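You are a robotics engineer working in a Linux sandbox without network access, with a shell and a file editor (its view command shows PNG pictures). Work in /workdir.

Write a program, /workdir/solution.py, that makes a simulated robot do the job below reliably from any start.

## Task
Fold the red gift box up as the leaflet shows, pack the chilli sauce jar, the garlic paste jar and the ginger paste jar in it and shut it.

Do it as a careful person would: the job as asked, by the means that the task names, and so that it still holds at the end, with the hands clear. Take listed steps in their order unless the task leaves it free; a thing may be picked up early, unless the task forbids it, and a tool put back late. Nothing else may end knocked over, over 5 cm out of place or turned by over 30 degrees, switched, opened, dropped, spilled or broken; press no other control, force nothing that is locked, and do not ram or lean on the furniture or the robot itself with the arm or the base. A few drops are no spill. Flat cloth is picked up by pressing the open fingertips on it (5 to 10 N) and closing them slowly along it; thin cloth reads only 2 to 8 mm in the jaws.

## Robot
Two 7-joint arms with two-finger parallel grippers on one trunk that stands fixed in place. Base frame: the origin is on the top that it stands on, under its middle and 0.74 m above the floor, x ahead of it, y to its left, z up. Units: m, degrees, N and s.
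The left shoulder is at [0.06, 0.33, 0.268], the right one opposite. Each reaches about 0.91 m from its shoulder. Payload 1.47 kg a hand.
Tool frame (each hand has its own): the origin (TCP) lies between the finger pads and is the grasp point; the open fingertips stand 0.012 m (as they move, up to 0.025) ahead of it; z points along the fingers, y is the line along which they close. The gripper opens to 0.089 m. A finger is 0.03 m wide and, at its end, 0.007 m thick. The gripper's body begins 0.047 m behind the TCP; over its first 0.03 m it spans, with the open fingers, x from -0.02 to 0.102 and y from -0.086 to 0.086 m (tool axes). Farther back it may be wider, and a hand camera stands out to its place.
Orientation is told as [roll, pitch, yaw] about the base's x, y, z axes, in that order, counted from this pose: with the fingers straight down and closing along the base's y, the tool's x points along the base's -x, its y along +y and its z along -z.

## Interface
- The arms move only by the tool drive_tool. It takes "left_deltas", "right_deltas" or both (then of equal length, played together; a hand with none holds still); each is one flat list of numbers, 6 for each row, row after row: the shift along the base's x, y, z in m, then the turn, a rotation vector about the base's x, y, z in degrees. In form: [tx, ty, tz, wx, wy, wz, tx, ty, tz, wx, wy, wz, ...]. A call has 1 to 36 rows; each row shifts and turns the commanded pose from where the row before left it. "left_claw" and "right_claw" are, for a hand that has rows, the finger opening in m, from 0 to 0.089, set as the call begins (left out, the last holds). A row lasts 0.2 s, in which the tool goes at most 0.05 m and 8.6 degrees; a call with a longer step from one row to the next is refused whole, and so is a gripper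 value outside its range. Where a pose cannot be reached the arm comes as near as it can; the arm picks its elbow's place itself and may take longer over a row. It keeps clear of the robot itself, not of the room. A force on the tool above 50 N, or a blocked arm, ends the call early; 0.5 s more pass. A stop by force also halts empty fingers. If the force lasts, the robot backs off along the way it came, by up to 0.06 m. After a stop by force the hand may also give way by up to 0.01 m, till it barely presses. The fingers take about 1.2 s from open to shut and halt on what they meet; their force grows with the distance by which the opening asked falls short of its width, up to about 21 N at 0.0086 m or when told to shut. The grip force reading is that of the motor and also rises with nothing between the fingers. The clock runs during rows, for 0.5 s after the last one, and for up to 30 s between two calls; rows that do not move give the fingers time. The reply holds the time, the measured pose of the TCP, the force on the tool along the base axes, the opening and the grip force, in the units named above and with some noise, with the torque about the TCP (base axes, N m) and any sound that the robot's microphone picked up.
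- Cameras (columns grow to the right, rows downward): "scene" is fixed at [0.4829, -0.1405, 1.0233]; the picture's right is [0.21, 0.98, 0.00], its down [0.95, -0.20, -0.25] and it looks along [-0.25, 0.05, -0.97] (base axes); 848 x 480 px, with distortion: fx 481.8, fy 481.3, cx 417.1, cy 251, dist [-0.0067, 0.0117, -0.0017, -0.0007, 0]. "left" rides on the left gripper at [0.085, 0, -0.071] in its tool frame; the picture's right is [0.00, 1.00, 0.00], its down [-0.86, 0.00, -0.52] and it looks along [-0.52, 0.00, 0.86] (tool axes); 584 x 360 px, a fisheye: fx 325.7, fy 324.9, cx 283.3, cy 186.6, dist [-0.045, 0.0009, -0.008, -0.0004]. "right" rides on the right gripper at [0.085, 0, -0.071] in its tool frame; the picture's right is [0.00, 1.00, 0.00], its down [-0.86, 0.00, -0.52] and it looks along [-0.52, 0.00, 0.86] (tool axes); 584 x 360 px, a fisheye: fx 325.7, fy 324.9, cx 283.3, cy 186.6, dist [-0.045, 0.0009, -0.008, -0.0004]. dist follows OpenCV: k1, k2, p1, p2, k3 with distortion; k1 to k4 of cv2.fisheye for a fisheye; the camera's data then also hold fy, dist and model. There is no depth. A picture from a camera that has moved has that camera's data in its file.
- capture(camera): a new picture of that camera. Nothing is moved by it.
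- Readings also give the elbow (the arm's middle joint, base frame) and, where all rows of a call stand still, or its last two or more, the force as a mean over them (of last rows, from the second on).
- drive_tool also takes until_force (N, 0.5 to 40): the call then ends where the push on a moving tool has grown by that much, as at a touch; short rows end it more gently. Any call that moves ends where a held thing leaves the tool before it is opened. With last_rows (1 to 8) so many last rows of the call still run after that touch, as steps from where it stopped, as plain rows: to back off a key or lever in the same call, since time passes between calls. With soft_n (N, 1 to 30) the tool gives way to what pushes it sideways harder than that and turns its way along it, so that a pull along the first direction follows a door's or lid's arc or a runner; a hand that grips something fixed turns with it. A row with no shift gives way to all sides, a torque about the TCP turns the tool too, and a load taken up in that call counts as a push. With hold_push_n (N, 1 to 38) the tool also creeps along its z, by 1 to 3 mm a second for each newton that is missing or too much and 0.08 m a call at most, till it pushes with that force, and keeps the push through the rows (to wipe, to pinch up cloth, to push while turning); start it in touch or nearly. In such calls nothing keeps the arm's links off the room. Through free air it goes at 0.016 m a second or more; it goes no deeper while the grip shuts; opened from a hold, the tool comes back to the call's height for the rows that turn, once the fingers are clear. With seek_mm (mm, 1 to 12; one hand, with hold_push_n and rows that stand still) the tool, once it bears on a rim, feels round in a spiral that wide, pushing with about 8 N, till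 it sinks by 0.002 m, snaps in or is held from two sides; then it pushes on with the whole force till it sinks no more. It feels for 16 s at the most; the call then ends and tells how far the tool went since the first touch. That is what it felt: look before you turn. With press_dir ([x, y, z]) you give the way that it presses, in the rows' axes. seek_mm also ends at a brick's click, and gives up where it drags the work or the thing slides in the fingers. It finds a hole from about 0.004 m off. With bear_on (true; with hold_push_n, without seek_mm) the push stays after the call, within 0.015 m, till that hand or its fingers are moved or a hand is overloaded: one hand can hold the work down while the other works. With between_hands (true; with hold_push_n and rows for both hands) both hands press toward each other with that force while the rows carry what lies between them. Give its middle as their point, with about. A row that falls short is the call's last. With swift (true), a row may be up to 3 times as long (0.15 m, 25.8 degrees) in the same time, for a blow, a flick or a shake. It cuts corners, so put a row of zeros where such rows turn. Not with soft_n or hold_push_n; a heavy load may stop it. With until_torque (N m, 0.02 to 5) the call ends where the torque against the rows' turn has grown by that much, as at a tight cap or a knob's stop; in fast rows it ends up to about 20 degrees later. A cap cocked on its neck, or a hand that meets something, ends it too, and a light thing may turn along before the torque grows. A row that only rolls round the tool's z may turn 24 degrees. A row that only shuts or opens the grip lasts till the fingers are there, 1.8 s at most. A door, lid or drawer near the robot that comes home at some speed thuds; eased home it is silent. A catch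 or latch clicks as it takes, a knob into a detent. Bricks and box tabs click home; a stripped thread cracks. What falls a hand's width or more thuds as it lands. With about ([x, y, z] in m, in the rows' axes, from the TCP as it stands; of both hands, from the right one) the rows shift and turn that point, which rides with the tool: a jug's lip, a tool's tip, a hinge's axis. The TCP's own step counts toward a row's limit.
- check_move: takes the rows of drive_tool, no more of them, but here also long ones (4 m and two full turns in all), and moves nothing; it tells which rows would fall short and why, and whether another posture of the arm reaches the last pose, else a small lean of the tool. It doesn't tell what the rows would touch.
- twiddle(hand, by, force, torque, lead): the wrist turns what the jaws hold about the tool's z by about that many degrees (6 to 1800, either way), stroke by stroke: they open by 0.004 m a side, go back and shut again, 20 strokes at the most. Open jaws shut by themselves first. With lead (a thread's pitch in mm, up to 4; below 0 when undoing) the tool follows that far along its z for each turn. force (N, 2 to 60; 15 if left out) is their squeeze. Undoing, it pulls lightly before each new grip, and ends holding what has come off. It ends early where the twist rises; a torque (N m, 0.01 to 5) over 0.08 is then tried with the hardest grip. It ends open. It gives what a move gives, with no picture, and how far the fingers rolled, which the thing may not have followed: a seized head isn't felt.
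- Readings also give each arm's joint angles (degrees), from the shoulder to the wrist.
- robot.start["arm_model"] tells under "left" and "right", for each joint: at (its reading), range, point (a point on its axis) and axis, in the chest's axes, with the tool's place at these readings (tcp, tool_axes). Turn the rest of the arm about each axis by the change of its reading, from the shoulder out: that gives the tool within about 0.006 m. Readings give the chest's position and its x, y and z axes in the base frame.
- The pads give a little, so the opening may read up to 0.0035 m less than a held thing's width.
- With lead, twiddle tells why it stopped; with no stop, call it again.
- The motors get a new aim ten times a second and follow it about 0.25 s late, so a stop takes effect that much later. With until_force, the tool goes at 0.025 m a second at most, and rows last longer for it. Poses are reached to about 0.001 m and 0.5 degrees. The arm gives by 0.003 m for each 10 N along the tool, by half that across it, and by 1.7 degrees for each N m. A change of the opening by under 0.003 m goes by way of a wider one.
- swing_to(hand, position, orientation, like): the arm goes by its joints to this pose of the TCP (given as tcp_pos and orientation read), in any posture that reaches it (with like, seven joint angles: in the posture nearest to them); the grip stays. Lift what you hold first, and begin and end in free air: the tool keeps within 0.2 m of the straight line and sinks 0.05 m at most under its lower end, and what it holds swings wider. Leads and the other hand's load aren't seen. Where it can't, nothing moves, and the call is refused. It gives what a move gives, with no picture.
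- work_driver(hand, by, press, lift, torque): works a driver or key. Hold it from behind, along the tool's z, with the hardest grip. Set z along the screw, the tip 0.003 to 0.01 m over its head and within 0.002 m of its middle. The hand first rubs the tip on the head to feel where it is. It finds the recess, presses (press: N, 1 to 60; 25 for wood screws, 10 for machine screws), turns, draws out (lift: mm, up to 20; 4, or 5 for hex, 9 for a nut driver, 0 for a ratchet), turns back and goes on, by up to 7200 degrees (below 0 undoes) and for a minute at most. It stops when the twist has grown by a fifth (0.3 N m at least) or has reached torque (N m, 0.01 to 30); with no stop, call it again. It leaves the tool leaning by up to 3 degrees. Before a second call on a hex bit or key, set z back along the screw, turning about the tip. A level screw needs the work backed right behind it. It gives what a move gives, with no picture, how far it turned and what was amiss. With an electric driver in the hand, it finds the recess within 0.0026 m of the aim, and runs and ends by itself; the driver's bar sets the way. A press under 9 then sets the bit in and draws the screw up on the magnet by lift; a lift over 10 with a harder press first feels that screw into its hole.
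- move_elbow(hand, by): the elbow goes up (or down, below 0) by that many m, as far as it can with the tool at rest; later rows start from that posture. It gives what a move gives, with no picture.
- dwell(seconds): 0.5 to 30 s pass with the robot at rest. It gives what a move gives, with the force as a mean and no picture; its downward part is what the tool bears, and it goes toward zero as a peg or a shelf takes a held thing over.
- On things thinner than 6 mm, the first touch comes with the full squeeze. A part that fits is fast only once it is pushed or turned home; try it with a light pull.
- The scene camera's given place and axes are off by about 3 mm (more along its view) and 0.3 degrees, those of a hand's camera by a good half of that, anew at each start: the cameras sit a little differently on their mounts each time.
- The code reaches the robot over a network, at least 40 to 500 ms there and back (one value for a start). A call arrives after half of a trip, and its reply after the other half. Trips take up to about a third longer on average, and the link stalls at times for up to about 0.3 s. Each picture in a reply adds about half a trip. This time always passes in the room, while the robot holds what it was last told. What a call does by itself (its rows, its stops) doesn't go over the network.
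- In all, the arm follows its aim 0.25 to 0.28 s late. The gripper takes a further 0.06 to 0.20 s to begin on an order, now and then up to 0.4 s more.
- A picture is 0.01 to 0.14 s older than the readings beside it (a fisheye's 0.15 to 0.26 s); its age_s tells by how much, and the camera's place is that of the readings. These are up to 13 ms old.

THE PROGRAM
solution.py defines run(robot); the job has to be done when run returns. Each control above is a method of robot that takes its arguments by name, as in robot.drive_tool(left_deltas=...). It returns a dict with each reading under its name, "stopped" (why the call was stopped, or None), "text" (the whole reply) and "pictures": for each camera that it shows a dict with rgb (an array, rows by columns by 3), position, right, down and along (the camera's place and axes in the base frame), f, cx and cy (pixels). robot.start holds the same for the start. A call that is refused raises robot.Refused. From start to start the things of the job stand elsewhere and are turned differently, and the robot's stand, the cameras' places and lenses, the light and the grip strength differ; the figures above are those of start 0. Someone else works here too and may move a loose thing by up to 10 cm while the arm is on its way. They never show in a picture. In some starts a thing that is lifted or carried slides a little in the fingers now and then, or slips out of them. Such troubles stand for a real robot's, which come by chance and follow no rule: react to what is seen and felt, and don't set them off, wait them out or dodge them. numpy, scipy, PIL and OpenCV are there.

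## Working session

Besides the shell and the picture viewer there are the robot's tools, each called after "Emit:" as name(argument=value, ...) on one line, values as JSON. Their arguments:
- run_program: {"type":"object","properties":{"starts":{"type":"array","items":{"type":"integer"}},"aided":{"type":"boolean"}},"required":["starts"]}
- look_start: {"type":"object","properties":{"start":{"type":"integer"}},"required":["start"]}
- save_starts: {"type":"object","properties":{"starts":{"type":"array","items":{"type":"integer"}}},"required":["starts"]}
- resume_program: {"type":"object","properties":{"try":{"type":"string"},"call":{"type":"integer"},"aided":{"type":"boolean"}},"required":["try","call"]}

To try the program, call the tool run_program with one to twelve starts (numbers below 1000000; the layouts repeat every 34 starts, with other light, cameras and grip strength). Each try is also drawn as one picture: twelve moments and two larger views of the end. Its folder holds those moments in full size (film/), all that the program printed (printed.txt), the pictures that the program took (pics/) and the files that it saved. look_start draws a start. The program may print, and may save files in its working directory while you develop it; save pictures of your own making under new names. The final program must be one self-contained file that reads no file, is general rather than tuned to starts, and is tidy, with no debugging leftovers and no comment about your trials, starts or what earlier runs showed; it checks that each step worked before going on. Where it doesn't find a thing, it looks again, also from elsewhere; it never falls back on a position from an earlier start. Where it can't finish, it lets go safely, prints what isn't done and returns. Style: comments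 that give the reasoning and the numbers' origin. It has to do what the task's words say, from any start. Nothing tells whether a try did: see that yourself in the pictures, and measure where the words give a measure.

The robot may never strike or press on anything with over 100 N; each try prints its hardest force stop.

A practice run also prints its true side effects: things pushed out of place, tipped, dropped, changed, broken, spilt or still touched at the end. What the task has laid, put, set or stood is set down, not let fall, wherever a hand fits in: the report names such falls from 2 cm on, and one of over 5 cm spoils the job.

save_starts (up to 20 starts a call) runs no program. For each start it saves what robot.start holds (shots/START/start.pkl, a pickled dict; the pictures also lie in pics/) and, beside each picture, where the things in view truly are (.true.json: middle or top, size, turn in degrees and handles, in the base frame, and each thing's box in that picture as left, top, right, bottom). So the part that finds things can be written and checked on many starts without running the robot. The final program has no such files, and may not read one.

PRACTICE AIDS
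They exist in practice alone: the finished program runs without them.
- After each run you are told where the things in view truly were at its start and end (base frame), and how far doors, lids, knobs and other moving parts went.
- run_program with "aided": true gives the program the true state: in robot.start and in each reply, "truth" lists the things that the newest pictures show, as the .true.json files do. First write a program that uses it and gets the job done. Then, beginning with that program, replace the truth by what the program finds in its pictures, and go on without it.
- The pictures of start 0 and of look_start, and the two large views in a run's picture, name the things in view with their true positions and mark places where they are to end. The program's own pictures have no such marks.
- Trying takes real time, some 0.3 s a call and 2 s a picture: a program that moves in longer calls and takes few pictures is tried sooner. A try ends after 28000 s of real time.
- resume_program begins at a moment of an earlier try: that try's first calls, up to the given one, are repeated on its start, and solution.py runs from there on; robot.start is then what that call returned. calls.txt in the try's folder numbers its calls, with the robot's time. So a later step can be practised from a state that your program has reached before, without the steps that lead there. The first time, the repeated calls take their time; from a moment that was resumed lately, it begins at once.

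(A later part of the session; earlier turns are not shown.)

Emit:
run_program(starts=[239,273,160,161,162,163,164,165,166,167,168,169])

```text
start 239: the program ran to its end; ended at 1449 s after 801 calls; force stops 1, the hardest at 50 N; side effects: none; picture: runs/091_start239/film.png
truly, at the start (base frame, m): red gift box middle [0.081, -0.163, 0.002], turned -83.0 degrees; chilli sauce jar middle [0.363, -0.459, 0.02], turned -120.0 degrees; red gift box inside top [0.085, -0.163, 0.003], turned -83.0 degrees; garlic paste jar middle [0.022, -0.48, 0.02], turned 33.0 degrees; ginger paste jar middle [0.184, 0.2, 0.02], turned 104.0 degrees; gift box leaflet middle [0.525, -0.042, 0.133], turned -85.0 degrees; red gift box tuck flap middle [0.339, -0.13, 0.002], turned to -0.0 degrees (shut 90.0, open 0.0); red gift box left lid wing middle [0.242, -0.031, 0.002], turned to 0.0 degrees (shut 90.0, open 0.0); red gift box lid middle [0.256, -0.141, 0.002], turned to -0.0 degrees (shut 90.0, open 0.0); red gift box right lid wing middle [0.27, -0.251, 0.002], turned to 0.0 degrees (shut 90.0, open 0.0); red gift box right inner wall middle [0.107, -0.364, 0.002], turned to 0.0 degrees (shut 90.0, open 0.0); red gift box right back ear middle [0.183, -0.271, 0.002], turned to 0.0 degrees (shut 90.0, open 0.0); red gift box back wall middle [0.17, -0.152, 0.002], turned to -0.0 degrees (shut 90.0, open 0.0); red gift box left back ear middle [0.153, -0.033, 0.002], turned to 0.0 degrees (shut 90.0, open 0.0); red gift box right wall top middle [0.102, -0.329, 0.002], turned to 0.0 degrees (shut 90.0, open 0.0); red gift box right outer wall middle [0.098, -0.293, 0.002], turned to -0.0 degrees (shut 90.0, open 0.0)
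truly, at the end (base frame, m): gift box leaflet middle [0.522, -0.03, 0.133], turned -83.0 degrees; red gift box right wall top middle [0.232, 0.1, 0.067], turned to 78.7 degrees (shut 90.0, open 0.0); red gift box right front ear middle [0.267, 0.097, 0.035], turned to 89.5 degrees (shut 90.0, open 0.0); red gift box left wall top middle [0.218, -0.09, 0.067], turned to 80.3 degrees (shut 90.0, open 0.0); red gift box left front ear middle [0.253, -0.093, 0.035], turned to 89.5 degrees (shut 90.0, open 0.0); red gift box right outer wall middle [0.232, 0.103, 0.034], turned to 89.7 degrees (shut 90.0, open 0.0); red gift box right inner wall middle [0.232, 0.096, 0.036], turned to 101.5 degrees (shut 90.0, open 0.0); red gift box left lid wing middle [0.214, -0.082, 0.04], turned to 88.8 degrees (shut 90.0, open 0.0); red gift box left outer wall middle [0.217, -0.093, 0.034], turned to 89.6 degrees (shut 90.0, open 0.0); red gift box left inner wall middle [0.218, -0.087, 0.036], turned to 99.2 degrees (shut 90.0, open 0.0); red gift box front wall middle [0.285, 0.0, 0.034], turned to 83.3 degrees (shut 90.0, open 0.0); red gift box tuck flap middle [0.277, 0.001, 0.033], turned to 85.5 degrees (shut 90.0, open 0.0); red gift box lid middle [0.222, 0.005, 0.064], turned to 93.7 degrees (shut 90.0, open 0.0); red gift box back wall middle [0.168, 0.009, 0.034], turned to 88.6 degrees (shut 90.0, open 0.0)
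truly, parts that move: red gift box tuck flap turns from 90 (shut) to 0 (open) degrees: -0 at the start, -0 to 117 on the way, 85.5 at the end; red gift box left lid wing turns from 90 (shut) to 0 (open) degrees: 0 at the start, 0 to 91.9 on the way, 88.8 at the end; red gift box lid turns from 90 (shut) to 0 (open) degrees: -0 at the start, -10.4 to 93.8 on the way, 93.7 at the end; red gift box right lid wing turns from 90 (shut) to 0 (open) degrees: 0 at the start, -0.1 to 93.6 on the way, 88 at the end; red gift box right inner wall turns from 90 (shut) to 0 (open) degrees: 0 at the start, 0 to 122 on the way, 101.5 at the end; red gift box right back ear turns from 90 (shut) to 0 (open) degrees: 0 at the start, -27.8 to 169.6 on the way, 89.5 at the end; red gift box back wall turns from 90 (shut) to 0 (open) degrees: -0 at the start, -0.1 to 149 on the way, 88.6 at the end; red gift box left back ear turns from 90 (shut) to 0 (open) degrees: 0 at the start, -27.8 to 168.1 on the way, 89.5 at the end
lay the blank straight: stopped in row 3 (right hand): the force on the tool passed its limit at 50 N (the readings are from after the stop); the commanded pose is now the measured one
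The box is folded, packed with the three jars and shut.

start 273: the program ran to its end; ended at 1259 s after 662 calls; force stops 0; side effects: none; picture: runs/091_start273/film.png
truly, at the start (base frame, m): red gift box middle [0.081, -0.163, 0.002], turned -83.0 degrees; chilli sauce jar middle [0.363, -0.459, 0.02], turned -120.0 degrees; red gift box inside top [0.085, -0.163, 0.003], turned -83.0 degrees; garlic paste jar middle [0.022, -0.48, 0.02], turned 33.0 degrees; ginger paste jar middle [0.184, 0.2, 0.02], turned 104.0 degrees; gift box leaflet middle [0.525, -0.042, 0.133], turned -85.0 degrees; red gift box tuck flap middle [0.339, -0.13, 0.002], turned to -0.0 degrees (shut 90.0, open 0.0); red gift box lid middle [0.256, -0.141, 0.002], turned to -0.0 degrees (shut 90.0, open 0.0); red gift box left lid wing middle [0.242, -0.031, 0.002], turned to 0.0 degrees (shut 90.0, open 0.0); red gift box right lid wing middle [0.27, -0.251, 0.002], turned to 0.0 degrees (shut 90.0, open 0.0); red gift box back wall middle [0.17, -0.152, 0.002], turned to -0.0 degrees (shut 90.0, open 0.0); red gift box left back ear middle [0.153, -0.033, 0.002], turned to 0.0 degrees (shut 90.0, open 0.0); red gift box right back ear middle [0.183, -0.271, 0.002], turned to 0.0 degrees (shut 90.0, open 0.0); red gift box right inner wall middle [0.107, -0.364, 0.002], turned to 0.0 degrees (shut 90.0, open 0.0); red gift box right wall top middle [0.102, -0.329, 0.002], turned to 0.0 degrees (shut 90.0, open 0.0)
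truly, at the end (base frame, m): gift box leaflet middle [0.52, -0.037, 0.133], turned -84.0 degrees; red gift box right wall top middle [0.227, 0.098, 0.067], turned to 84.0 degrees (shut 90.0, open 0.0); red gift box left wall top middle [0.221, -0.093, 0.067], turned to 86.1 degrees (shut 90.0, open 0.0); red gift box right front ear middle [0.261, 0.097, 0.035], turned to 89.5 degrees (shut 90.0, open 0.0); red gift box left front ear middle [0.256, -0.094, 0.035], turned to 89.5 degrees (shut 90.0, open 0.0); red gift box right outer wall middle [0.227, 0.101, 0.034], turned to 89.6 degrees (shut 90.0, open 0.0); red gift box right lid wing middle [0.222, 0.09, 0.04], turned to 88.0 degrees (shut 90.0, open 0.0); red gift box right inner wall middle [0.227, 0.094, 0.035], turned to 96.4 degrees (shut 90.0, open 0.0); red gift box left outer wall middle [0.221, -0.096, 0.034], turned to 89.6 degrees (shut 90.0, open 0.0); red gift box left lid wing middle [0.217, -0.085, 0.04], turned to 88.0 degrees (shut 90.0, open 0.0); red gift box left inner wall middle [0.221, -0.089, 0.035], turned to 94.3 degrees (shut 90.0, open 0.0); red gift box front wall middle [0.284, 0.001, 0.034], turned to 84.0 degrees (shut 90.0, open 0.0); red gift box tuck flap middle [0.276, 0.001, 0.033], turned to 85.1 degrees (shut 90.0, open 0.0); red gift box lid middle [0.22, 0.003, 0.064], turned to 94.1 degrees (shut 90.0, open 0.0); red gift box back wall middle [0.166, 0.004, 0.034], turned to 88.2 degrees (shut 90.0, open 0.0)
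truly, parts that move: red gift box tuck flap turns from 90 (shut) to 0 (open) degrees: -0 at the start, -0.2 to 113.6 on the way, 85.1 at the end; red gift box lid turns from 90 (shut) to 0 (open) degrees: -0 at the start, -11 to 94.2 on the way, 94.1 at the end; red gift box left lid wing turns from 90 (shut) to 0 (open) degrees: 0 at the start, 0 to 91.8 on the way, 88 at the end; red gift box right lid wing turns from 90 (shut) to 0 (open) degrees: 0 at the start, -0.1 to 92.8 on the way, 88 at the end; red gift box back wall turns from 90 (shut) to 0 (open) degrees: -0 at the start, -0 to 144.5 on the way, 88.2 at the end; red gift box left back ear turns from 90 (shut) to 0 (open) degrees: 0 at the start, -16.8 to 166.9 on the way, 89.5 at the end; red gift box right back ear turns from 90 (shut) to 0 (open) degrees: 0 at the start, -16.8 to 168.5 on the way, 89.5 at the end; red gift box right inner wall turns from 90 (shut) to 0 (open) degrees: 0 at the start, 0 to 123 on the way, 96.4 at the end
The box is folded, packed with the three jars and shut.

start 160: the program ran to its end; ended at 161 s after 106 calls; force stops 0; side effects: none; picture: runs/091_start160/film.png
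truly, at the start (base frame, m): red gift box middle [0.239, -0.197, 0.002], turned 125.0 degrees; chilli sauce jar middle [0.2, 0.135, 0.02], turned -78.0 degrees; red gift box inside top [0.236, -0.199, 0.003], turned 125.0 degrees; garlic paste jar middle [0.072, 0.169, 0.02], turned -150.0 degrees; ginger paste jar middle [0.273, -0.514, 0.02], turned -167.0 degrees; red gift box left inner wall middle [0.354, -0.363, 0.002], turned to 0.0 degrees (shut 90.0, open 0.0); red gift box front wall middle [0.312, -0.146, 0.002], turned to 0.0 degrees (shut 90.0, open 0.0); red gift box left wall top middle [0.334, -0.334, 0.002], turned to 0.0 degrees (shut 90.0, open 0.0); red gift box right front ear middle [0.243, -0.048, 0.002], turned to -0.0 degrees (shut 90.0, open 0.0); red gift box left outer wall middle [0.314, -0.304, 0.002], turned to -0.0 degrees (shut 90.0, open 0.0); red gift box left front ear middle [0.379, -0.245, 0.002], turned to -0.0 degrees (shut 90.0, open 0.0); red gift box left back ear middle [0.235, -0.345, 0.002], turned to 0.0 degrees (shut 90.0, open 0.0); red gift box left lid wing middle [0.157, -0.388, 0.002], turned to 0.0 degrees (shut 90.0, open 0.0); red gift box right outer wall middle [0.164, -0.089, 0.002], turned to -0.0 degrees (shut 90.0, open 0.0); red gift box right wall top middle [0.144, -0.059, 0.002], turned to 0.0 degrees (shut 90.0, open 0.0); red gift box right inner wall middle [0.124, -0.03, 0.002], turned to 0.0 degrees (shut 90.0, open 0.0)
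truly, at the end (base frame, m): red gift box middle [0.266, -0.028, 0.002], turned 92.0 degrees; chilli sauce jar middle [0.269, 0.345, 0.02], turned -18.0 degrees; red gift box inside top [0.262, -0.028, 0.003], turned 92.0 degrees; garlic paste jar middle [0.255, 0.415, 0.02], turned -135.0 degrees; ginger paste jar middle [0.273, -0.514, 0.02], turned -167.0 degrees; red gift box right inner wall middle [0.259, 0.174, 0.002], turned to 0.1 degrees (shut 90.0, open 0.0); red gift box right wall top middle [0.26, 0.139, 0.002], turned to -0.1 degrees (shut 90.0, open 0.0); red gift box right back ear middle [0.175, 0.089, 0.002], turned to 0.0 degrees (shut 90.0, open 0.0); red gift box right outer wall middle [0.262, 0.103, 0.002], turned to 0.0 degrees (shut 90.0, open 0.0); red gift box right lid wing middle [0.086, 0.077, 0.002], turned to 0.0 degrees (shut 90.0, open 0.0); red gift box right front ear middle [0.35, 0.095, 0.002], turned to 0.0 degrees (shut 90.0, open 0.0); red gift box back wall middle [0.177, -0.031, 0.002], turned to -0.0 degrees (shut 90.0, open 0.0); red gift box lid middle [0.09, -0.034, 0.002], turned to 0.0 degrees (shut 90.0, open 0.0); red gift box front wall middle [0.355, -0.025, 0.002], turned to 0.1 degrees (shut 90.0, open 0.0); red gift box left front ear middle [0.358, -0.145, 0.002], turned to -0.0 degrees (shut 90.0, open 0.0); red gift box left outer wall middle [0.271, -0.159, 0.002], turned to -0.0 degrees (shut 90.0, open 0.0)
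truly, parts that move: red gift box left inner wall turns from 90 (shut) to 0 (open) degrees: 0 at the start, 0 to 0 on the way, 0 at the end; red gift box front wall turns from 90 (shut) to 0 (open) degrees: 0 at the start, 0 to 0.1 on the way, 0.1 at the end; red gift box left wall top turns from 90 (shut) to 0 (open) degrees: 0 at the start, 0 to 0 on the way, 0 at the end; red gift box right front ear turns from 90 (shut) to 0 (open) degrees: -0 at the start, -0 to -0 on the way, 0 at the end; red gift box left outer wall turns from 90 (shut) to 0 (open) degrees: -0 at the start, -0 to -0 on the way, -0 at the end; red gift box left front ear turns from 90 (shut) to 0 (open) degrees: -0 at the start, -0.1 to -0 on the way, -0 at the end; red gift box left back ear turns from 90 (shut) to 0 (open) degrees: 0 at the start, 0 to 0.1 on the way, 0.1 at the end; red gift box left lid wing turns from 90 (shut) to 0 (open) degrees: 0 at the start, 0 to 0 on the way, 0 at the end
lay the blank straight: stopped in row 2 (left hand): the arm was blocked (forearm on something outside); the commanded pose is now the measured one
while getting clear: stopped in row 4 (left hand): the arm was blocked (forearm on something outside); the commanded pose is now the measured one
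while getting clear: stopped in row 3 (left hand): the arm was blocked (forearm on something outside); the commanded pose is now the measured one
Stopped: stopped in row 2 (left hand): the arm was blocked (forearm on something outside); the commanded pose is now the measured one. Not done: lay the blank straight; raise the front wall; raise the back wall; crease the back wall; crease the front wall; fold the ears in; fold the ears in; roll a side wall in; roll a side wall in; pack the jars; crease the tuck flap; shut the lid; put the leaflet back.

start 161: the program ran to its end; ended at 913 s after 540 calls; force stops 0; side effects: none; picture: runs/091_start161/film.png
truly, at the start (base frame, m): red gift box middle [0.26, -0.034, 0.002], turned 93.0 degrees; chilli sauce jar middle [0.269, 0.34, 0.02], turned -161.0 degrees; red gift box inside top [0.256, -0.034, 0.003], turned 93.0 degrees; garlic paste jar middle [0.019, 0.179, 0.02], turned -5.0 degrees; ginger paste jar middle [0.051, -0.228, 0.02], turned -70.0 degrees; red gift box front wall middle [0.349, -0.029, 0.002], turned to 0.0 degrees (shut 90.0, open 0.0); red gift box left front ear middle [0.354, -0.148, 0.002], turned to -0.0 degrees (shut 90.0, open 0.0); red gift box right front ear middle [0.34, 0.091, 0.002], turned to -0.0 degrees (shut 90.0, open 0.0); red gift box left outer wall middle [0.268, -0.164, 0.002], turned to -0.0 degrees (shut 90.0, open 0.0); red gift box left wall top middle [0.27, -0.2, 0.002], turned to 0.0 degrees (shut 90.0, open 0.0); red gift box right inner wall middle [0.248, 0.168, 0.002], turned to 0.0 degrees (shut 90.0, open 0.0); red gift box right outer wall middle [0.252, 0.097, 0.002], turned to -0.0 degrees (shut 90.0, open 0.0); red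 gift box left inner wall middle [0.272, -0.235, 0.002], turned to 0.0 degrees (shut 90.0, open 0.0); red gift box back wall middle [0.171, -0.039, 0.002], turned to -0.0 degrees (shut 90.0, open 0.0); red gift box right wall top middle [0.25, 0.133, 0.002], turned to 0.0 degrees (shut 90.0, open 0.0); red gift box left back ear middle [0.179, -0.159, 0.002], turned to 0.0 degrees (shut 90.0, open 0.0)
truly, at the end (base frame, m): red gift box right wall top middle [0.246, 0.095, 0.067], turned to 82.5 degrees (shut 90.0, open 0.0); red gift box left wall top middle [0.239, -0.095, 0.067], turned to 86.1 degrees (shut 90.0, open 0.0); red gift box right front ear middle [0.281, 0.093, 0.035], turned to 89.5 degrees (shut 90.0, open 0.0); red gift box left front ear middle [0.274, -0.097, 0.035], turned to 89.5 degrees (shut 90.0, open 0.0); red gift box right lid wing middle [0.245, 0.088, 0.04], turned to 88.0 degrees (shut 90.0, open 0.0); red gift box right outer wall middle [0.246, 0.098, 0.034], turned to 89.7 degrees (shut 90.0, open 0.0); red gift box right inner wall middle [0.246, 0.092, 0.035], turned to 97.8 degrees (shut 90.0, open 0.0); red gift box left lid wing middle [0.238, -0.088, 0.04], turned to 88.0 degrees (shut 90.0, open 0.0); red gift box left outer wall middle [0.239, -0.099, 0.034], turned to 89.6 degrees (shut 90.0, open 0.0); red gift box left inner wall middle [0.239, -0.092, 0.035], turned to 94.2 degrees (shut 90.0, open 0.0); red gift box front wall middle [0.302, -0.003, 0.034], turned to 83.8 degrees (shut 90.0, open 0.0); red gift box lid middle [0.242, 0.0, 0.064], turned to 91.1 degrees (shut 90.0, open 0.0); red gift box tuck flap middle [0.296, -0.002, 0.033], turned to 88.4 degrees (shut 90.0, open 0.0)
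truly, parts that move: red gift box front wall turns from 90 (shut) to 0 (open) degrees: 0 at the start, -4.9 to 142 on the way, 83.8 at the end; red gift box left front ear turns from 90 (shut) to 0 (open) degrees: -0 at the start, -14.6 to 168.1 on the way, 89.5 at the end; red gift box right front ear turns from 90 (shut) to 0 (open) degrees: -0 at the start, -14.6 to 168.9 on the way, 89.5 at the end; red gift box left outer wall turns from 90 (shut) to 0 (open) degrees: -0 at the start, -0 to 90.4 on the way, 89.6 at the end; red gift box left wall top turns from 90 (shut) to 0 (open) degrees: 0 at the start, 0 to 90.6 on the way, 86.1 at the end; red gift box right inner wall turns from 90 (shut) to 0 (open) degrees: 0 at the start, 0 to 122 on the way, 97.8 at the end; red gift box right outer wall turns from 90 (shut) to 0 (open) degrees: -0 at the start, -0.1 to 90.5 on the way, 89.7 at the end; red gift box left inner wall turns from 90 (shut) to 0 (open) degrees: 0 at the start, 0 to 109.6 on the way, 94.2 at the end
clear the table: the jar is no longer where it was
The box is folded, packed with the three jars and shut.

start 162: the program ran to its end; ended at 1009 s after 550 calls; force stops 0; side effects: none; picture: runs/091_start162/film.png
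truly, at the start (base frame, m): red gift box middle [0.184, 0.09, 0.002], turned 82.0 degrees; chilli sauce jar middle [0.289, 0.363, 0.02], turned -137.0 degrees; red gift box inside top [0.18, 0.09, 0.003], turned 82.0 degrees; garlic paste jar middle [0.136, 0.468, 0.02], turned -167.0 degrees; ginger paste jar middle [0.209, -0.179, 0.02], turned -71.0 degrees; red gift box front wall middle [0.272, 0.078, 0.002], turned to 0.0 degrees (shut 90.0, open 0.0); red gift box left front ear middle [0.255, -0.041, 0.002], turned to -0.0 degrees (shut 90.0, open 0.0); red gift box right inner wall middle [0.212, 0.29, 0.002], turned to 0.0 degrees (shut 90.0, open 0.0); red gift box right wall top middle [0.207, 0.255, 0.002], turned to 0.0 degrees (shut 90.0, open 0.0); red gift box right front ear middle [0.287, 0.197, 0.002], turned to -0.0 degrees (shut 90.0, open 0.0); red gift box right outer wall middle [0.202, 0.219, 0.002], turned to -0.0 degrees (shut 90.0, open 0.0); red gift box left outer wall middle [0.166, -0.04, 0.002], turned to -0.0 degrees (shut 90.0, open 0.0); red gift box left wall top middle [0.161, -0.076, 0.002], turned to 0.0 degrees (shut 90.0, open 0.0)
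truly, at the end (base frame, m): red gift box middle [0.203, 0.003, 0.002], turned 85.0 degrees; chilli sauce jar middle [0.224, 0.06, 0.023], turned 115.0 degrees; garlic paste jar middle [0.22, 0.001, 0.023], turned 71.0 degrees; ginger paste jar middle [0.212, -0.055, 0.023], turned -33.0 degrees; red gift box tuck flap middle [0.278, -0.003, 0.103], turned to 29.3 degrees (shut 90.0, open 0.0); red gift box right wall top middle [0.21, 0.098, 0.067], turned to 79.1 degrees (shut 90.0, open 0.0); red gift box right lid wing middle [0.214, 0.09, 0.065], turned to 88.3 degrees (shut 90.0, open 0.0); red gift box right front ear middle [0.245, 0.095, 0.035], turned to 89.5 degrees (shut 90.0, open 0.0); red gift box left lid wing middle [0.201, -0.084, 0.065], turned to 88.4 degrees (shut 90.0, open 0.0); red gift box left wall top middle [0.195, -0.092, 0.067], turned to 80.5 degrees (shut 90.0, open 0.0); red gift box left front ear middle [0.23, -0.094, 0.035], turned to 89.5 degrees (shut 90.0, open 0.0); red gift box right outer wall middle [0.21, 0.102, 0.034], turned to 89.7 degrees (shut 90.0, open 0.0); red gift box right inner wall middle [0.21, 0.095, 0.036], turned to 100.6 degrees (shut 90.0, open 0.0); red gift box lid middle [0.198, 0.004, 0.087], turned to 67.1 degrees (shut 90.0, open 0.0); red gift box front wall middle [0.263, -0.001, 0.034], turned to 83.2 degrees (shut 90.0, open 0.0); red gift box left outer wall middle [0.195, -0.095, 0.034], turned to 89.6 degrees (shut 90.0, open 0.0)
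truly, parts that move: red gift box front wall turns from 90 (shut) to 0 (open) degrees: 0 at the start, -5 to 146.4 on the way, 83.2 at the end; red gift box left front ear turns from 90 (shut) to 0 (open) degrees: -0 at the start, -26.8 to 171.6 on the way, 89.5 at the end; red gift box right inner wall turns from 90 (shut) to 0 (open) degrees: 0 at the start, 0 to 120.2 on the way, 100.6 at the end; red gift box right wall top turns from 90 (shut) to 0 (open) degrees: 0 at the start, -0.4 to 82.8 on the way, 79.1 at the end; red gift box right front ear turns from 90 (shut) to 0 (open) degrees: -0 at the start, -26.8 to 169.4 on the way, 89.5 at the end; red gift box right outer wall turns from 90 (shut) to 0 (open) degrees: -0 at the start, -0.3 to 90.4 on the way, 89.7 at the end; red gift box left outer wall turns from 90 (shut) to 0 (open) degrees: -0 at the start, -0 to 90.4 on the way, 89.6 at the end; red gift box left wall top turns from 90 (shut) to 0 (open) degrees: 0 at the start, 0 to 90.1 on the way, 80.5 at the end
shut the lid: the tuck flap has landed on the front wall
Stopped: the tuck flap is outside the box. Not done: shut the lid; put the leaflet back.

start 163: the program ran to its end; ended at 843 s after 515 calls; force stops 0; side effects: none; picture: runs/091_start163/film.png
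truly, at the start (base frame, m): red gift box middle [0.227, -0.056, 0.002], turned 119.0 degrees; chilli sauce jar middle [0.258, 0.222, 0.02], turned 111.0 degrees; red gift box inside top [0.224, -0.058, 0.003], turned 119.0 degrees; garlic paste jar middle [0.22, 0.32, 0.02], turned 47.0 degrees; ginger paste jar middle [0.234, -0.36, 0.02], turned -4.0 degrees; red gift box left inner wall middle [0.325, -0.233, 0.002], turned to 0.0 degrees (shut 90.0, open 0.0); red gift box left front ear middle [0.362, -0.119, 0.002], turned to -0.0 degrees (shut 90.0, open 0.0); red gift box left wall top middle [0.308, -0.202, 0.002], turned to 0.0 degrees (shut 90.0, open 0.0); red gift box left outer wall middle [0.29, -0.17, 0.002], turned to -0.0 degrees (shut 90.0, open 0.0); red gift box left back ear middle [0.208, -0.203, 0.002], turned to 0.0 degrees (shut 90.0, open 0.0); red gift box right front ear middle [0.247, 0.092, 0.002], turned to -0.0 degrees (shut 90.0, open 0.0); red gift box front wall middle [0.305, -0.013, 0.002], turned to 0.0 degrees (shut 90.0, open 0.0); red gift box back wall middle [0.149, -0.098, 0.002], turned to -0.0 degrees (shut 90.0, open 0.0); red gift box left lid wing middle [0.126, -0.238, 0.002], turned to 0.0 degrees (shut 90.0, open 0.0); red gift box right outer wall middle [0.164, 0.059, 0.002], turned to -0.0 degrees (shut 90.0, open 0.0); red gift box right wall top middle [0.147, 0.091, 0.002], turned to 0.0 degrees (shut 90.0, open 0.0)
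truly, at the end (base frame, m): red gift box middle [0.248, 0.003, 0.002], turned 87.0 degrees; red gift box right wall top middle [0.253, 0.098, 0.067], turned to 84.0 degrees (shut 90.0, open 0.0); red gift box left wall top middle [0.243, -0.092, 0.067], turned to 84.2 degrees (shut 90.0, open 0.0); red gift box right front ear middle [0.288, 0.096, 0.035], turned to 89.5 degrees (shut 90.0, open 0.0); red gift box left front ear middle [0.278, -0.094, 0.035], turned to 89.5 degrees (shut 90.0, open 0.0); red gift box right lid wing middle [0.252, 0.091, 0.04], turned to 88.0 degrees (shut 90.0, open 0.0); red gift box right outer wall middle [0.253, 0.101, 0.034], turned to 89.6 degrees (shut 90.0, open 0.0); red gift box right inner wall middle [0.253, 0.095, 0.035], turned to 96.3 degrees (shut 90.0, open 0.0); red gift box left lid wing middle [0.242, -0.085, 0.04], turned to 88.0 degrees (shut 90.0, open 0.0); red gift box left outer wall middle [0.242, -0.095, 0.034], turned to 89.6 degrees (shut 90.0, open 0.0); red gift box left inner wall middle [0.243, -0.089, 0.035], turned to 96.1 degrees (shut 90.0, open 0.0); red gift box lid middle [0.248, 0.003, 0.064], turned to 91.2 degrees (shut 90.0, open 0.0); red gift box front wall middle [0.308, 0.0, 0.034], turned to 83.8 degrees (shut 90.0, open 0.0); red gift box tuck flap middle [0.302, 0.0, 0.033], turned to 88.3 degrees (shut 90.0, open 0.0); red gift box back wall middle [0.192, 0.006, 0.034], turned to 91.2 degrees (shut 90.0, open 0.0)
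truly, parts that move: red gift box left inner wall turns from 90 (shut) to 0 (open) degrees: 0 at the start, 0 to 109.6 on the way, 96.1 at the end; red gift box left front ear turns from 90 (shut) to 0 (open) degrees: -0 at the start, -20.2 to 171.9 on the way, 89.5 at the end; red gift box left wall top turns from 90 (shut) to 0 (open) degrees: 0 at the start, 0 to 90.8 on the way, 84.2 at the end; red gift box left outer wall turns from 90 (shut) to 0 (open) degrees: -0 at the start, -0 to 90.4 on the way, 89.6 at the end; red gift box left back ear turns from 90 (shut) to 0 (open) degrees: 0 at the start, -24.8 to 166.2 on the way, 89.5 at the end; red gift box right front ear turns from 90 (shut) to 0 (open) degrees: -0 at the start, -20.2 to 170.9 on the way, 89.5 at the end; red gift box front wall turns from 90 (shut) to 0 (open) degrees: 0 at the start, -5.2 to 144 on the way, 83.8 at the end; red gift box back wall turns from 90 (shut) to 0 (open) degrees: -0 at the start, -3.8 to 148 on the way, 91.2 at the end
The box is folded, packed with the three jars and shut.

start 164: the program ran to its end; ended at 904 s after 574 calls; force stops 0; side effects: none; picture: runs/091_start164/film.png
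truly, at the start (base frame, m): red gift box middle [0.257, -0.137, 0.002], turned 82.0 degrees; chilli sauce jar middle [0.252, 0.204, 0.02], turned -99.0 degrees; red gift box inside top [0.253, -0.136, 0.003], turned 82.0 degrees; garlic paste jar middle [0.077, 0.22, 0.02], turned 174.0 degrees; ginger paste jar middle [-0.004, -0.499, 0.02], turned 121.0 degrees; red gift box right front ear middle [0.361, -0.031, 0.002], turned to -0.0 degrees (shut 90.0, open 0.0); red gift box front wall middle [0.345, -0.15, 0.002], turned to -0.0 degrees (shut 90.0, open 0.0); red gift box right outer wall middle [0.275, -0.007, 0.002], turned to -0.0 degrees (shut 90.0, open 0.0); red gift box right wall top middle [0.281, 0.028, 0.002], turned to 0.0 degrees (shut 90.0, open 0.0); red gift box right inner wall middle [0.286, 0.063, 0.002], turned to 0.0 degrees (shut 90.0, open 0.0); red gift box left front ear middle [0.326, -0.268, 0.002], turned to -0.0 degrees (shut 90.0, open 0.0); red gift box left inner wall middle [0.228, -0.337, 0.002], turned to 0.0 degrees (shut 90.0, open 0.0); red gift box right back ear middle [0.187, -0.006, 0.002], turned to 0.0 degrees (shut 90.0, open 0.0); red gift box left wall top middle [0.233, -0.302, 0.002], turned to 0.0 degrees (shut 90.0, open 0.0); red gift box left outer wall middle [0.238, -0.267, 0.002], turned to -0.0 degrees (shut 90.0, open 0.0); red gift box back wall middle [0.169, -0.124, 0.002], turned to -0.0 degrees (shut 90.0, open 0.0)
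truly, at the end (base frame, m): red gift box right wall top middle [0.24, 0.096, 0.067], turned to 80.2 degrees (shut 90.0, open 0.0); red gift box left wall top middle [0.237, -0.094, 0.067], turned to 86.2 degrees (shut 90.0, open 0.0); red gift box right front ear middle [0.275, 0.095, 0.035], turned to 89.5 degrees (shut 90.0, open 0.0); red gift box left front ear middle [0.272, -0.095, 0.035], turned to 89.5 degrees (shut 90.0, open 0.0); red gift box right lid wing middle [0.239, 0.089, 0.04], turned to 88.0 degrees (shut 90.0, open 0.0); red gift box left lid wing middle [0.236, -0.087, 0.04], turned to 88.0 degrees (shut 90.0, open 0.0); red gift box right outer wall middle [0.24, 0.099, 0.034], turned to 89.7 degrees (shut 90.0, open 0.0); red gift box right inner wall middle [0.24, 0.093, 0.036], turned to 100.1 degrees (shut 90.0, open 0.0); red gift box left outer wall middle [0.237, -0.098, 0.034], turned to 89.6 degrees (shut 90.0, open 0.0); red gift box left inner wall middle [0.237, -0.091, 0.035], turned to 94.1 degrees (shut 90.0, open 0.0); red gift box front wall middle [0.298, 0.0, 0.034], turned to 84.3 degrees (shut 90.0, open 0.0); red gift box lid middle [0.238, 0.001, 0.064], turned to 91.0 degrees (shut 90.0, open 0.0); red gift box tuck flap middle [0.293, 0.0, 0.033], turned to 88.5 degrees (shut 90.0, open 0.0); red gift box back wall middle [0.183, 0.002, 0.034], turned to 91.2 degrees (shut 90.0, open 0.0)
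truly, parts that move: red gift box right front ear turns from 90 (shut) to 0 (open) degrees: -0 at the start, -11.4 to 168.1 on the way, 89.5 at the end; red gift box front wall turns from 90 (shut) to 0 (open) degrees: -0 at the start, -6.3 to 140.5 on the way, 84.3 at the end; red gift box right outer wall turns from 90 (shut) to 0 (open) degrees: -0 at the start, -0.2 to 90.5 on the way, 89.7 at the end; red gift box right wall top turns from 90 (shut) to 0 (open) degrees: 0 at the start, -0.4 to 81.3 on the way, 80.2 at the end; red gift box right inner wall turns from 90 (shut) to 0 (open) degrees: 0 at the start, 0 to 123.6 on the way, 100.1 at the end; red gift box left front ear turns from 90 (shut) to 0 (open) degrees: -0 at the start, -11.4 to 168.6 on the way, 89.5 at the end; red gift box left inner wall turns from 90 (shut) to 0 (open) degrees: 0 at the start, 0 to 110.4 on the way, 94.1 at the end; red gift box right back ear turns from 90 (shut) to 0 (open) degrees: 0 at the start, -23.1 to 167.3 on the way, 89.5 at the end
clear the table: the jar is no longer where it was
The box is folded, packed with the three jars and shut.

start 165: the program ran to its end; ended at 901 s after 510 calls; force stops 0; side effects: none; picture: runs/091_start165/film.png
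truly, at the start (base frame, m): red gift box middle [0.272, -0.147, 0.002], turned 118.0 degrees; chilli sauce jar middle [0.234, 0.186, 0.02], turned 1.0 degrees; red gift box inside top [0.269, -0.149, 0.003], turned 118.0 degrees; garlic paste jar middle [0.179, 0.261, 0.02], turned -61.0 degrees; ginger paste jar middle [0.274, -0.46, 0.02], turned -96.0 degrees; red gift box left inner wall middle [0.366, -0.326, 0.002], turned to 0.0 degrees (shut 90.0, open 0.0); red gift box left wall top middle [0.35, -0.295, 0.002], turned to 0.0 degrees (shut 90.0, open 0.0); red gift box left outer wall middle [0.333, -0.263, 0.002], turned to -0.0 degrees (shut 90.0, open 0.0); red gift box left front ear middle [0.406, -0.213, 0.002], turned to -0.0 degrees (shut 90.0, open 0.0); red gift box left back ear middle [0.25, -0.294, 0.002], turned to 0.0 degrees (shut 90.0, open 0.0); red gift box front wall middle [0.351, -0.106, 0.002], turned to 0.0 degrees (shut 90.0, open 0.0); red gift box right front ear middle [0.294, 0.0, 0.002], turned to -0.0 degrees (shut 90.0, open 0.0); red gift box left lid wing middle [0.167, -0.328, 0.002], turned to 0.0 degrees (shut 90.0, open 0.0); red gift box back wall middle [0.193, -0.189, 0.002], turned to -0.0 degrees (shut 90.0, open 0.0); red gift box right outer wall middle [0.211, -0.031, 0.002], turned to -0.0 degrees (shut 90.0, open 0.0); red gift box right wall top middle [0.195, 0.0, 0.002], turned to 0.0 degrees (shut 90.0, open 0.0)
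truly, at the end (base frame, m): red gift box right wall top middle [0.25, 0.095, 0.067], turned to 83.4 degrees (shut 90.0, open 0.0); red gift box left wall top middle [0.24, -0.095, 0.067], turned to 84.6 degrees (shut 90.0, open 0.0); red gift box right front ear middle [0.284, 0.094, 0.035], turned to 89.5 degrees (shut 90.0, open 0.0); red gift box left front ear middle [0.274, -0.096, 0.035], turned to 89.5 degrees (shut 90.0, open 0.0); red gift box right lid wing middle [0.248, 0.088, 0.041], turned to 88.0 degrees (shut 90.0, open 0.0); red gift box right outer wall middle [0.25, 0.099, 0.034], turned to 89.7 degrees (shut 90.0, open 0.0); red gift box right inner wall middle [0.25, 0.092, 0.035], turned to 97.0 degrees (shut 90.0, open 0.0); red gift box left lid wing middle [0.239, -0.087, 0.041], turned to 88.0 degrees (shut 90.0, open 0.0); red gift box left outer wall middle [0.24, -0.098, 0.034], turned to 89.6 degrees (shut 90.0, open 0.0); red gift box left inner wall middle [0.24, -0.092, 0.035], turned to 95.7 degrees (shut 90.0, open 0.0); red gift box lid middle [0.245, 0.0, 0.065], turned to 90.9 degrees (shut 90.0, open 0.0); red gift box front wall middle [0.304, -0.003, 0.034], turned to 85.2 degrees (shut 90.0, open 0.0); red gift box tuck flap middle [0.299, -0.003, 0.034], turned to 88.6 degrees (shut 90.0, open 0.0)
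truly, parts that move: red gift box left inner wall turns from 90 (shut) to 0 (open) degrees: 0 at the start, 0 to 108.9 on the way, 95.7 at the end; red gift box left wall top turns from 90 (shut) to 0 (open) degrees: 0 at the start, 0 to 90.1 on the way, 84.6 at the end; red gift box left outer wall turns from 90 (shut) to 0 (open) degrees: -0 at the start, -0 to 90.4 on the way, 89.6 at the end; red gift box left front ear turns from 90 (shut) to 0 (open) degrees: -0 at the start, -13.8 to 170.6 on the way, 89.5 at the end; red gift box left back ear turns from 90 (shut) to 0 (open) degrees: 0 at the start, -25.6 to 167.1 on the way, 89.5 at the end; red gift box front wall turns from 90 (shut) to 0 (open) degrees: 0 at the start, -6.6 to 141.6 on the way, 85.2 at the end; red gift box right front ear turns from 90 (shut) to 0 (open) degrees: -0 at the start, -13.8 to 170.1 on the way, 89.5 at the end; red gift box left lid wing turns from 90 (shut) to 0 (open) degrees: 0 at the start, 0 to 91.9 on the way, 88 at the end
The box is folded, packed with the three jars and shut.

start 166: the program ran to its end; ended at 988 s after 548 calls; force stops 0; side effects: none; picture: runs/091_start166/film.png
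truly, at the start (base frame, m): red gift box middle [0.228, -0.103, 0.002], turned 102.0 degrees; chilli sauce jar middle [0.291, 0.145, 0.02], turned -111.0 degrees; red gift box inside top [0.224, -0.104, 0.003], turned 102.0 degrees; garlic paste jar middle [0.095, 0.178, 0.02], turned 124.0 degrees; ginger paste jar middle [0.272, -0.419, 0.02], turned -43.0 degrees; red gift box left front ear middle [0.339, -0.201, 0.002], turned to -0.0 degrees (shut 90.0, open 0.0); red gift box left inner wall middle [0.271, -0.3, 0.002], turned to 0.0 degrees (shut 90.0, open 0.0); red gift box left wall top middle [0.263, -0.266, 0.002], turned to 0.0 degrees (shut 90.0, open 0.0); red gift box left outer wall middle [0.256, -0.231, 0.002], turned to -0.0 degrees (shut 90.0, open 0.0); red gift box right front ear middle [0.287, 0.033, 0.002], turned to -0.0 degrees (shut 90.0, open 0.0); red gift box front wall middle [0.314, -0.084, 0.002], turned to 0.0 degrees (shut 90.0, open 0.0); red gift box left back ear middle [0.168, -0.239, 0.002], turned to 0.0 degrees (shut 90.0, open 0.0); red gift box right outer wall middle [0.2, 0.025, 0.002], turned to -0.0 degrees (shut 90.0, open 0.0); red gift box right wall top middle [0.192, 0.06, 0.002], turned to 0.0 degrees (shut 90.0, open 0.0); red gift box right inner wall middle [0.184, 0.095, 0.002], turned to 0.0 degrees (shut 90.0, open 0.0)
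truly, at the end (base frame, m): red gift box right wall top middle [0.241, 0.094, 0.067], turned to 86.2 degrees (shut 90.0, open 0.0); red gift box left wall top middle [0.238, -0.097, 0.067], turned to 83.9 degrees (shut 90.0, open 0.0); red gift box right front ear middle [0.276, 0.093, 0.035], turned to 89.6 degrees (shut 90.0, open 0.0); red gift box left front ear middle [0.272, -0.097, 0.035], turned to 89.5 degrees (shut 90.0, open 0.0); red gift box right lid wing middle [0.24, 0.086, 0.041], turned to 88.0 degrees (shut 90.0, open 0.0); red gift box left lid wing middle [0.237, -0.089, 0.041], turned to 88.1 degrees (shut 90.0, open 0.0); red gift box right outer wall middle [0.241, 0.097, 0.034], turned to 89.6 degrees (shut 90.0, open 0.0); red gift box right inner wall middle [0.241, 0.09, 0.035], turned to 94.2 degrees (shut 90.0, open 0.0); red gift box left outer wall middle [0.238, -0.1, 0.034], turned to 89.6 degrees (shut 90.0, open 0.0); red gift box left inner wall middle [0.238, -0.093, 0.035], turned to 96.4 degrees (shut 90.0, open 0.0); red gift box front wall middle [0.299, -0.003, 0.034], turned to 84.6 degrees (shut 90.0, open 0.0); red gift box tuck flap middle [0.294, -0.003, 0.034], turned to 88.7 degrees (shut 90.0, open 0.0); red gift box lid middle [0.239, -0.002, 0.065], turned to 90.7 degrees (shut 90.0, open 0.0)
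truly, parts that move: red gift box left front ear turns from 90 (shut) to 0 (open) degrees: -0 at the start, -13.6 to 170.1 on the way, 89.5 at the end; red gift box left inner wall turns from 90 (shut) to 0 (open) degrees: 0 at the start, 0 to 109.6 on the way, 96.4 at the end; red gift box left wall top turns from 90 (shut) to 0 (open) degrees: 0 at the start, 0 to 91.2 on the way, 83.9 at the end; red gift box left outer wall turns from 90 (shut) to 0 (open) degrees: -0 at the start, -0 to 90.4 on the way, 89.6 at the end; red gift box right front ear turns from 90 (shut) to 0 (open) degrees: -0 at the start, -13.6 to 169.8 on the way, 89.6 at the end; red gift box front wall turns from 90 (shut) to 0 (open) degrees: 0 at the start, -4.9 to 141.5 on the way, 84.6 at the end; red gift box left back ear turns from 90 (shut) to 0 (open) degrees: 0 at the start, -26.5 to 167.2 on the way, 89.5 at the end; red gift box right outer wall turns from 90 (shut) to 0 (open) degrees: -0 at the start, -0.1 to 90.4 on the way, 89.6 at the end
clear the table: the jar is no longer where it was
The box is folded, packed with the three jars and shut.

start 167: the program ran to its end; ended at 890 s after 549 calls; force stops 0; side effects: none; picture: runs/091_start167/film.png
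truly, at the start (base frame, m): red gift box middle [0.216, 0.116, 0.002], turned 84.0 degrees; chilli sauce jar middle [0.356, 0.301, 0.02], turned -44.0 degrees; red gift box inside top [0.212, 0.116, 0.003], turned 84.0 degrees; garlic paste jar middle [0.269, 0.414, 0.02], turned 6.0 degrees; ginger paste jar middle [0.331, -0.362, 0.02], turned 75.0 degrees; red gift box right front ear middle [0.316, 0.226, 0.002], turned to -0.0 degrees (shut 90.0, open 0.0); red gift box right inner wall middle [0.237, 0.317, 0.002], turned to 0.0 degrees (shut 90.0, open 0.0); red gift box right wall top middle [0.234, 0.281, 0.002], turned to 0.0 degrees (shut 90.0, open 0.0); red gift box right outer wall middle [0.23, 0.246, 0.002], turned to -0.0 degrees (shut 90.0, open 0.0); red gift box left front ear middle [0.291, -0.013, 0.002], turned to -0.0 degrees (shut 90.0, open 0.0); red gift box front wall middle [0.305, 0.106, 0.002], turned to 0.0 degrees (shut 90.0, open 0.0); red gift box right back ear middle [0.142, 0.244, 0.002], turned to 0.0 degrees (shut 90.0, open 0.0); red gift box left outer wall middle [0.203, -0.015, 0.002], turned to -0.0 degrees (shut 90.0, open 0.0); red gift box left wall top middle [0.199, -0.05, 0.002], turned to 0.0 degrees (shut 90.0, open 0.0); red gift box left inner wall middle [0.196, -0.086, 0.002], turned to 0.0 degrees (shut 90.0, open 0.0); red gift box back wall middle [0.128, 0.125, 0.002], turned to -0.0 degrees (shut 90.0, open 0.0)
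truly, at the end (base frame, m): red gift box right wall top middle [0.242, 0.096, 0.067], turned to 79.2 degrees (shut 90.0, open 0.0); red gift box left wall top middle [0.238, -0.094, 0.067], turned to 86.2 degrees (shut 90.0, open 0.0); red gift box left front ear middle [0.273, -0.094, 0.035], turned to 89.5 degrees (shut 90.0, open 0.0); red gift box right front ear middle [0.277, 0.096, 0.035], turned to 89.5 degrees (shut 90.0, open 0.0); red gift box right lid wing middle [0.241, 0.089, 0.041], turned to 88.0 degrees (shut 90.0, open 0.0); red gift box left lid wing middle [0.238, -0.086, 0.041], turned to 88.1 degrees (shut 90.0, open 0.0); red gift box right outer wall middle [0.242, 0.1, 0.034], turned to 89.7 degrees (shut 90.0, open 0.0); red gift box right inner wall middle [0.242, 0.093, 0.036], turned to 101.1 degrees (shut 90.0, open 0.0); red gift box left outer wall middle [0.238, -0.097, 0.034], turned to 89.6 degrees (shut 90.0, open 0.0); red gift box left inner wall middle [0.238, -0.091, 0.035], turned to 94.1 degrees (shut 90.0, open 0.0); red gift box front wall middle [0.3, 0.0, 0.034], turned to 83.9 degrees (shut 90.0, open 0.0); red gift box tuck flap middle [0.294, 0.0, 0.034], turned to 88.8 degrees (shut 90.0, open 0.0); red gift box lid middle [0.24, 0.001, 0.065], turned to 90.6 degrees (shut 90.0, open 0.0)
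truly, parts that move: red gift box right front ear turns from 90 (shut) to 0 (open) degrees: -0 at the start, -24.6 to 168.3 on the way, 89.5 at the end; red gift box right inner wall turns from 90 (shut) to 0 (open) degrees: 0 at the start, 0 to 122.5 on the way, 101.1 at the end; red gift box right wall top turns from 90 (shut) to 0 (open) degrees: 0 at the start, -0.4 to 80.2 on the way, 79.2 at the end; red gift box right outer wall turns from 90 (shut) to 0 (open) degrees: -0 at the start, -0.2 to 90.4 on the way, 89.7 at the end; red gift box left front ear turns from 90 (shut) to 0 (open) degrees: -0 at the start, -24.6 to 169.8 on the way, 89.5 at the end; red gift box front wall turns from 90 (shut) to 0 (open) degrees: 0 at the start, -4.7 to 145.6 on the way, 83.9 at the end; red gift box right back ear turns from 90 (shut) to 0 (open) degrees: 0 at the start, -24.4 to 168.5 on the way, 89.5 at the end; red gift box left outer wall turns from 90 (shut) to 0 (open) degrees: -0 at the start, -0 to 90.4 on the way, 89.6 at the end
pack the jars: the jar is no longer where it was
The box is folded, packed with the three jars and shut.

start 168: the program ran to its end; ended at 859 s after 506 calls; force stops 0; side effects: none; picture: runs/091_start168/film.png
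truly, at the start (base frame, m): red gift box middle [0.186, -0.085, 0.002], turned 75.0 degrees; chilli sauce jar middle [0.295, 0.238, 0.02], turned -95.0 degrees; red gift box inside top [0.182, -0.084, 0.003], turned 75.0 degrees; garlic paste jar middle [0.195, 0.277, 0.02], turned -35.0 degrees; ginger paste jar middle [0.188, -0.426, 0.02], turned 108.0 degrees; red gift box left front ear middle [0.24, -0.223, 0.002], turned to -0.0 degrees (shut 90.0, open 0.0); red gift box right front ear middle [0.301, 0.009, 0.002], turned to -0.0 degrees (shut 90.0, open 0.0); red gift box front wall middle [0.271, -0.108, 0.002], turned to 0.0 degrees (shut 90.0, open 0.0); red gift box right inner wall middle [0.237, 0.11, 0.002], turned to 0.0 degrees (shut 90.0, open 0.0); red gift box right wall top middle [0.228, 0.076, 0.002], turned to 0.0 degrees (shut 90.0, open 0.0); red gift box right outer wall middle [0.219, 0.042, 0.002], turned to -0.0 degrees (shut 90.0, open 0.0); red gift box left outer wall middle [0.152, -0.212, 0.002], turned to -0.0 degrees (shut 90.0, open 0.0); red gift box left wall top middle [0.143, -0.246, 0.002], turned to 0.0 degrees (shut 90.0, open 0.0); red gift box left inner wall middle [0.134, -0.28, 0.002], turned to 0.0 degrees (shut 90.0, open 0.0); red gift box right back ear middle [0.132, 0.054, 0.002], turned to 0.0 degrees (shut 90.0, open 0.0); red gift box left back ear middle [0.07, -0.178, 0.002], turned to 0.0 degrees (shut 90.0, open 0.0)
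truly, at the end (base frame, m): red gift box right wall top middle [0.244, 0.096, 0.067], turned to 84.6 degrees (shut 90.0, open 0.0); red gift box left wall top middle [0.24, -0.094, 0.067], turned to 84.5 degrees (shut 90.0, open 0.0); red gift box right front ear middle [0.277, 0.095, 0.034], turned to 89.5 degrees (shut 90.0, open 0.0); red gift box left front ear middle [0.274, -0.095, 0.034], turned to 89.5 degrees (shut 90.0, open 0.0); red gift box right lid wing middle [0.242, 0.089, 0.04], turned to 88.0 degrees (shut 90.0, open 0.0); red gift box left lid wing middle [0.239, -0.087, 0.04], turned to 88.0 degrees (shut 90.0, open 0.0); red gift box right outer wall middle [0.244, 0.099, 0.034], turned to 89.6 degrees (shut 90.0, open 0.0); red gift box right inner wall middle [0.244, 0.093, 0.035], turned to 95.8 degrees (shut 90.0, open 0.0); red gift box left outer wall middle [0.24, -0.098, 0.034], turned to 89.6 degrees (shut 90.0, open 0.0); red gift box left inner wall middle [0.24, -0.091, 0.035], turned to 95.8 degrees (shut 90.0, open 0.0); red gift box front wall middle [0.301, 0.0, 0.034], turned to 85.7 degrees (shut 90.0, open 0.0); red gift box lid middle [0.242, 0.001, 0.064], turned to 91.2 degrees (shut 90.0, open 0.0); red gift box tuck flap middle [0.296, 0.0, 0.033], turned to 88.3 degrees (shut 90.0, open 0.0); red gift box back wall middle [0.186, 0.002, 0.034], turned to 91.2 degrees (shut 90.0, open 0.0)
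truly, parts that move: red gift box left front ear turns from 90 (shut) to 0 (open) degrees: -0 at the start, -29.7 to 168.7 on the way, 89.5 at the end; red gift box right front ear turns from 90 (shut) to 0 (open) degrees: -0 at the start, -29.7 to 169.2 on the way, 89.5 at the end; red gift box front wall turns from 90 (shut) to 0 (open) degrees: 0 at the start, -6 to 147.8 on the way, 85.7 at the end; red gift box right inner wall turns from 90 (shut) to 0 (open) degrees: 0 at the start, 0 to 119.8 on the way, 95.8 at the end; red gift box right wall top turns from 90 (shut) to 0 (open) degrees: 0 at the start, -0.4 to 84.6 on the way, 84.6 at the end; red gift box right outer wall turns from 90 (shut) to 0 (open) degrees: -0 at the start, -0.2 to 90.4 on the way, 89.6 at the end; red gift box left outer wall turns from 90 (shut) to 0 (open) degrees: -0 at the start, -0 to 90.4 on the way, 89.6 at the end; red gift box left wall top turns from 90 (shut) to 0 (open) degrees: 0 at the start, 0 to 90.6 on the way, 84.5 at the end
The box is folded, packed with the three jars and shut.

start 169: the program ran to its end; ended at 878 s after 541 calls; force stops 0; side effects: none; picture: runs/091_start169/film.png
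truly, at the start (base frame, m): red gift box middle [0.259, 0.008, 0.002], turned 102.0 degrees; chilli sauce jar middle [0.113, 0.177, 0.02], turned 51.0 degrees; red gift box inside top [0.255, 0.007, 0.003], turned 102.0 degrees; garlic paste jar middle [0.34, 0.27, 0.02], turned 38.0 degrees; ginger paste jar middle [0.3, -0.341, 0.02], turned 59.0 degrees; red gift box left front ear middle [0.369, -0.091, 0.002], turned to -0.0 degrees (shut 90.0, open 0.0); red gift box left inner wall middle [0.3, -0.19, 0.002], turned to 0.0 degrees (shut 90.0, open 0.0); red gift box left wall top middle [0.293, -0.155, 0.002], turned to 0.0 degrees (shut 90.0, open 0.0); red gift box left outer wall middle [0.286, -0.12, 0.002], turned to -0.0 degrees (shut 90.0, open 0.0); red gift box right front ear middle [0.32, 0.144, 0.002], turned to -0.0 degrees (shut 90.0, open 0.0); red gift box front wall middle [0.346, 0.026, 0.002], turned to 0.0 degrees (shut 90.0, open 0.0); red gift box left back ear middle [0.198, -0.127, 0.002], turned to 0.0 degrees (shut 90.0, open 0.0); red gift box right outer wall middle [0.232, 0.136, 0.002], turned to -0.0 degrees (shut 90.0, open 0.0); red gift box right wall top middle [0.225, 0.171, 0.002], turned to 0.0 degrees (shut 90.0, open 0.0); red gift box right inner wall middle [0.217, 0.206, 0.002], turned to 0.0 degrees (shut 90.0, open 0.0); red gift box right back ear middle [0.148, 0.108, 0.002], turned to 0.0 degrees (shut 90.0, open 0.0)
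truly, at the end (base frame, m): red gift box right wall top middle [0.243, 0.095, 0.067], turned to 82.9 degrees (shut 90.0, open 0.0); red gift box left wall top middle [0.238, -0.096, 0.067], turned to 85.4 degrees (shut 90.0, open 0.0); red gift box left front ear middle [0.272, -0.096, 0.034], turned to 89.5 degrees (shut 90.0, open 0.0); red gift box right lid wing middle [0.242, 0.087, 0.04], turned to 88.0 degrees (shut 90.0, open 0.0); red gift box left lid wing middle [0.237, -0.088, 0.04], turned to 88.0 degrees (shut 90.0, open 0.0); red gift box right outer wall middle [0.243, 0.098, 0.034], turned to 89.7 degrees (shut 90.0, open 0.0); red gift box right inner wall middle [0.243, 0.091, 0.035], turned to 97.4 degrees (shut 90.0, open 0.0); red gift box left outer wall middle [0.238, -0.099, 0.034], turned to 89.6 degrees (shut 90.0, open 0.0); red gift box left inner wall middle [0.238, -0.092, 0.035], turned to 94.9 degrees (shut 90.0, open 0.0); red gift box front wall middle [0.299, -0.002, 0.034], turned to 86.7 degrees (shut 90.0, open 0.0); red gift box tuck flap middle [0.295, -0.002, 0.033], turned to 88.3 degrees (shut 90.0, open 0.0); red gift box lid middle [0.24, 0.0, 0.064], turned to 91.2 degrees (shut 90.0, open 0.0); red gift box back wall middle [0.185, 0.001, 0.034], turned to 91.2 degrees (shut 90.0, open 0.0)
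truly, parts that move: red gift box left front ear turns from 90 (shut) to 0 (open) degrees: -0 at the start, -22.3 to 170.4 on the way, 89.5 at the end; red gift box left inner wall turns from 90 (shut) to 0 (open) degrees: 0 at the start, 0 to 109.7 on the way, 94.9 at the end; red gift box left wall top turns from 90 (shut) to 0 (open) degrees: 0 at the start, 0 to 91 on the way, 85.4 at the end; red gift box left outer wall turns from 90 (shut) to 0 (open) degrees: -0 at the start, -0 to 90.4 on the way, 89.6 at the end; red gift box right front ear turns from 90 (shut) to 0 (open) degrees: -0 at the start, -22.3 to 170.8 on the way, 89.5 at the end; red gift box front wall turns from 90 (shut) to 0 (open) degrees: 0 at the start, -4.6 to 144.8 on the way, 86.7 at the end; red gift box left back ear turns from 90 (shut) to 0 (open) degrees: 0 at the start, -27.1 to 167.6 on the way, 89.5 at the end; red gift box right outer wall turns from 90 (shut) to 0 (open) degrees: -0 at the start, -0.4 to 90.4 on the way, 89.7 at the end
pack the jars: the jar is no longer where it was
The box is folded, packed with the three jars and shut.
```

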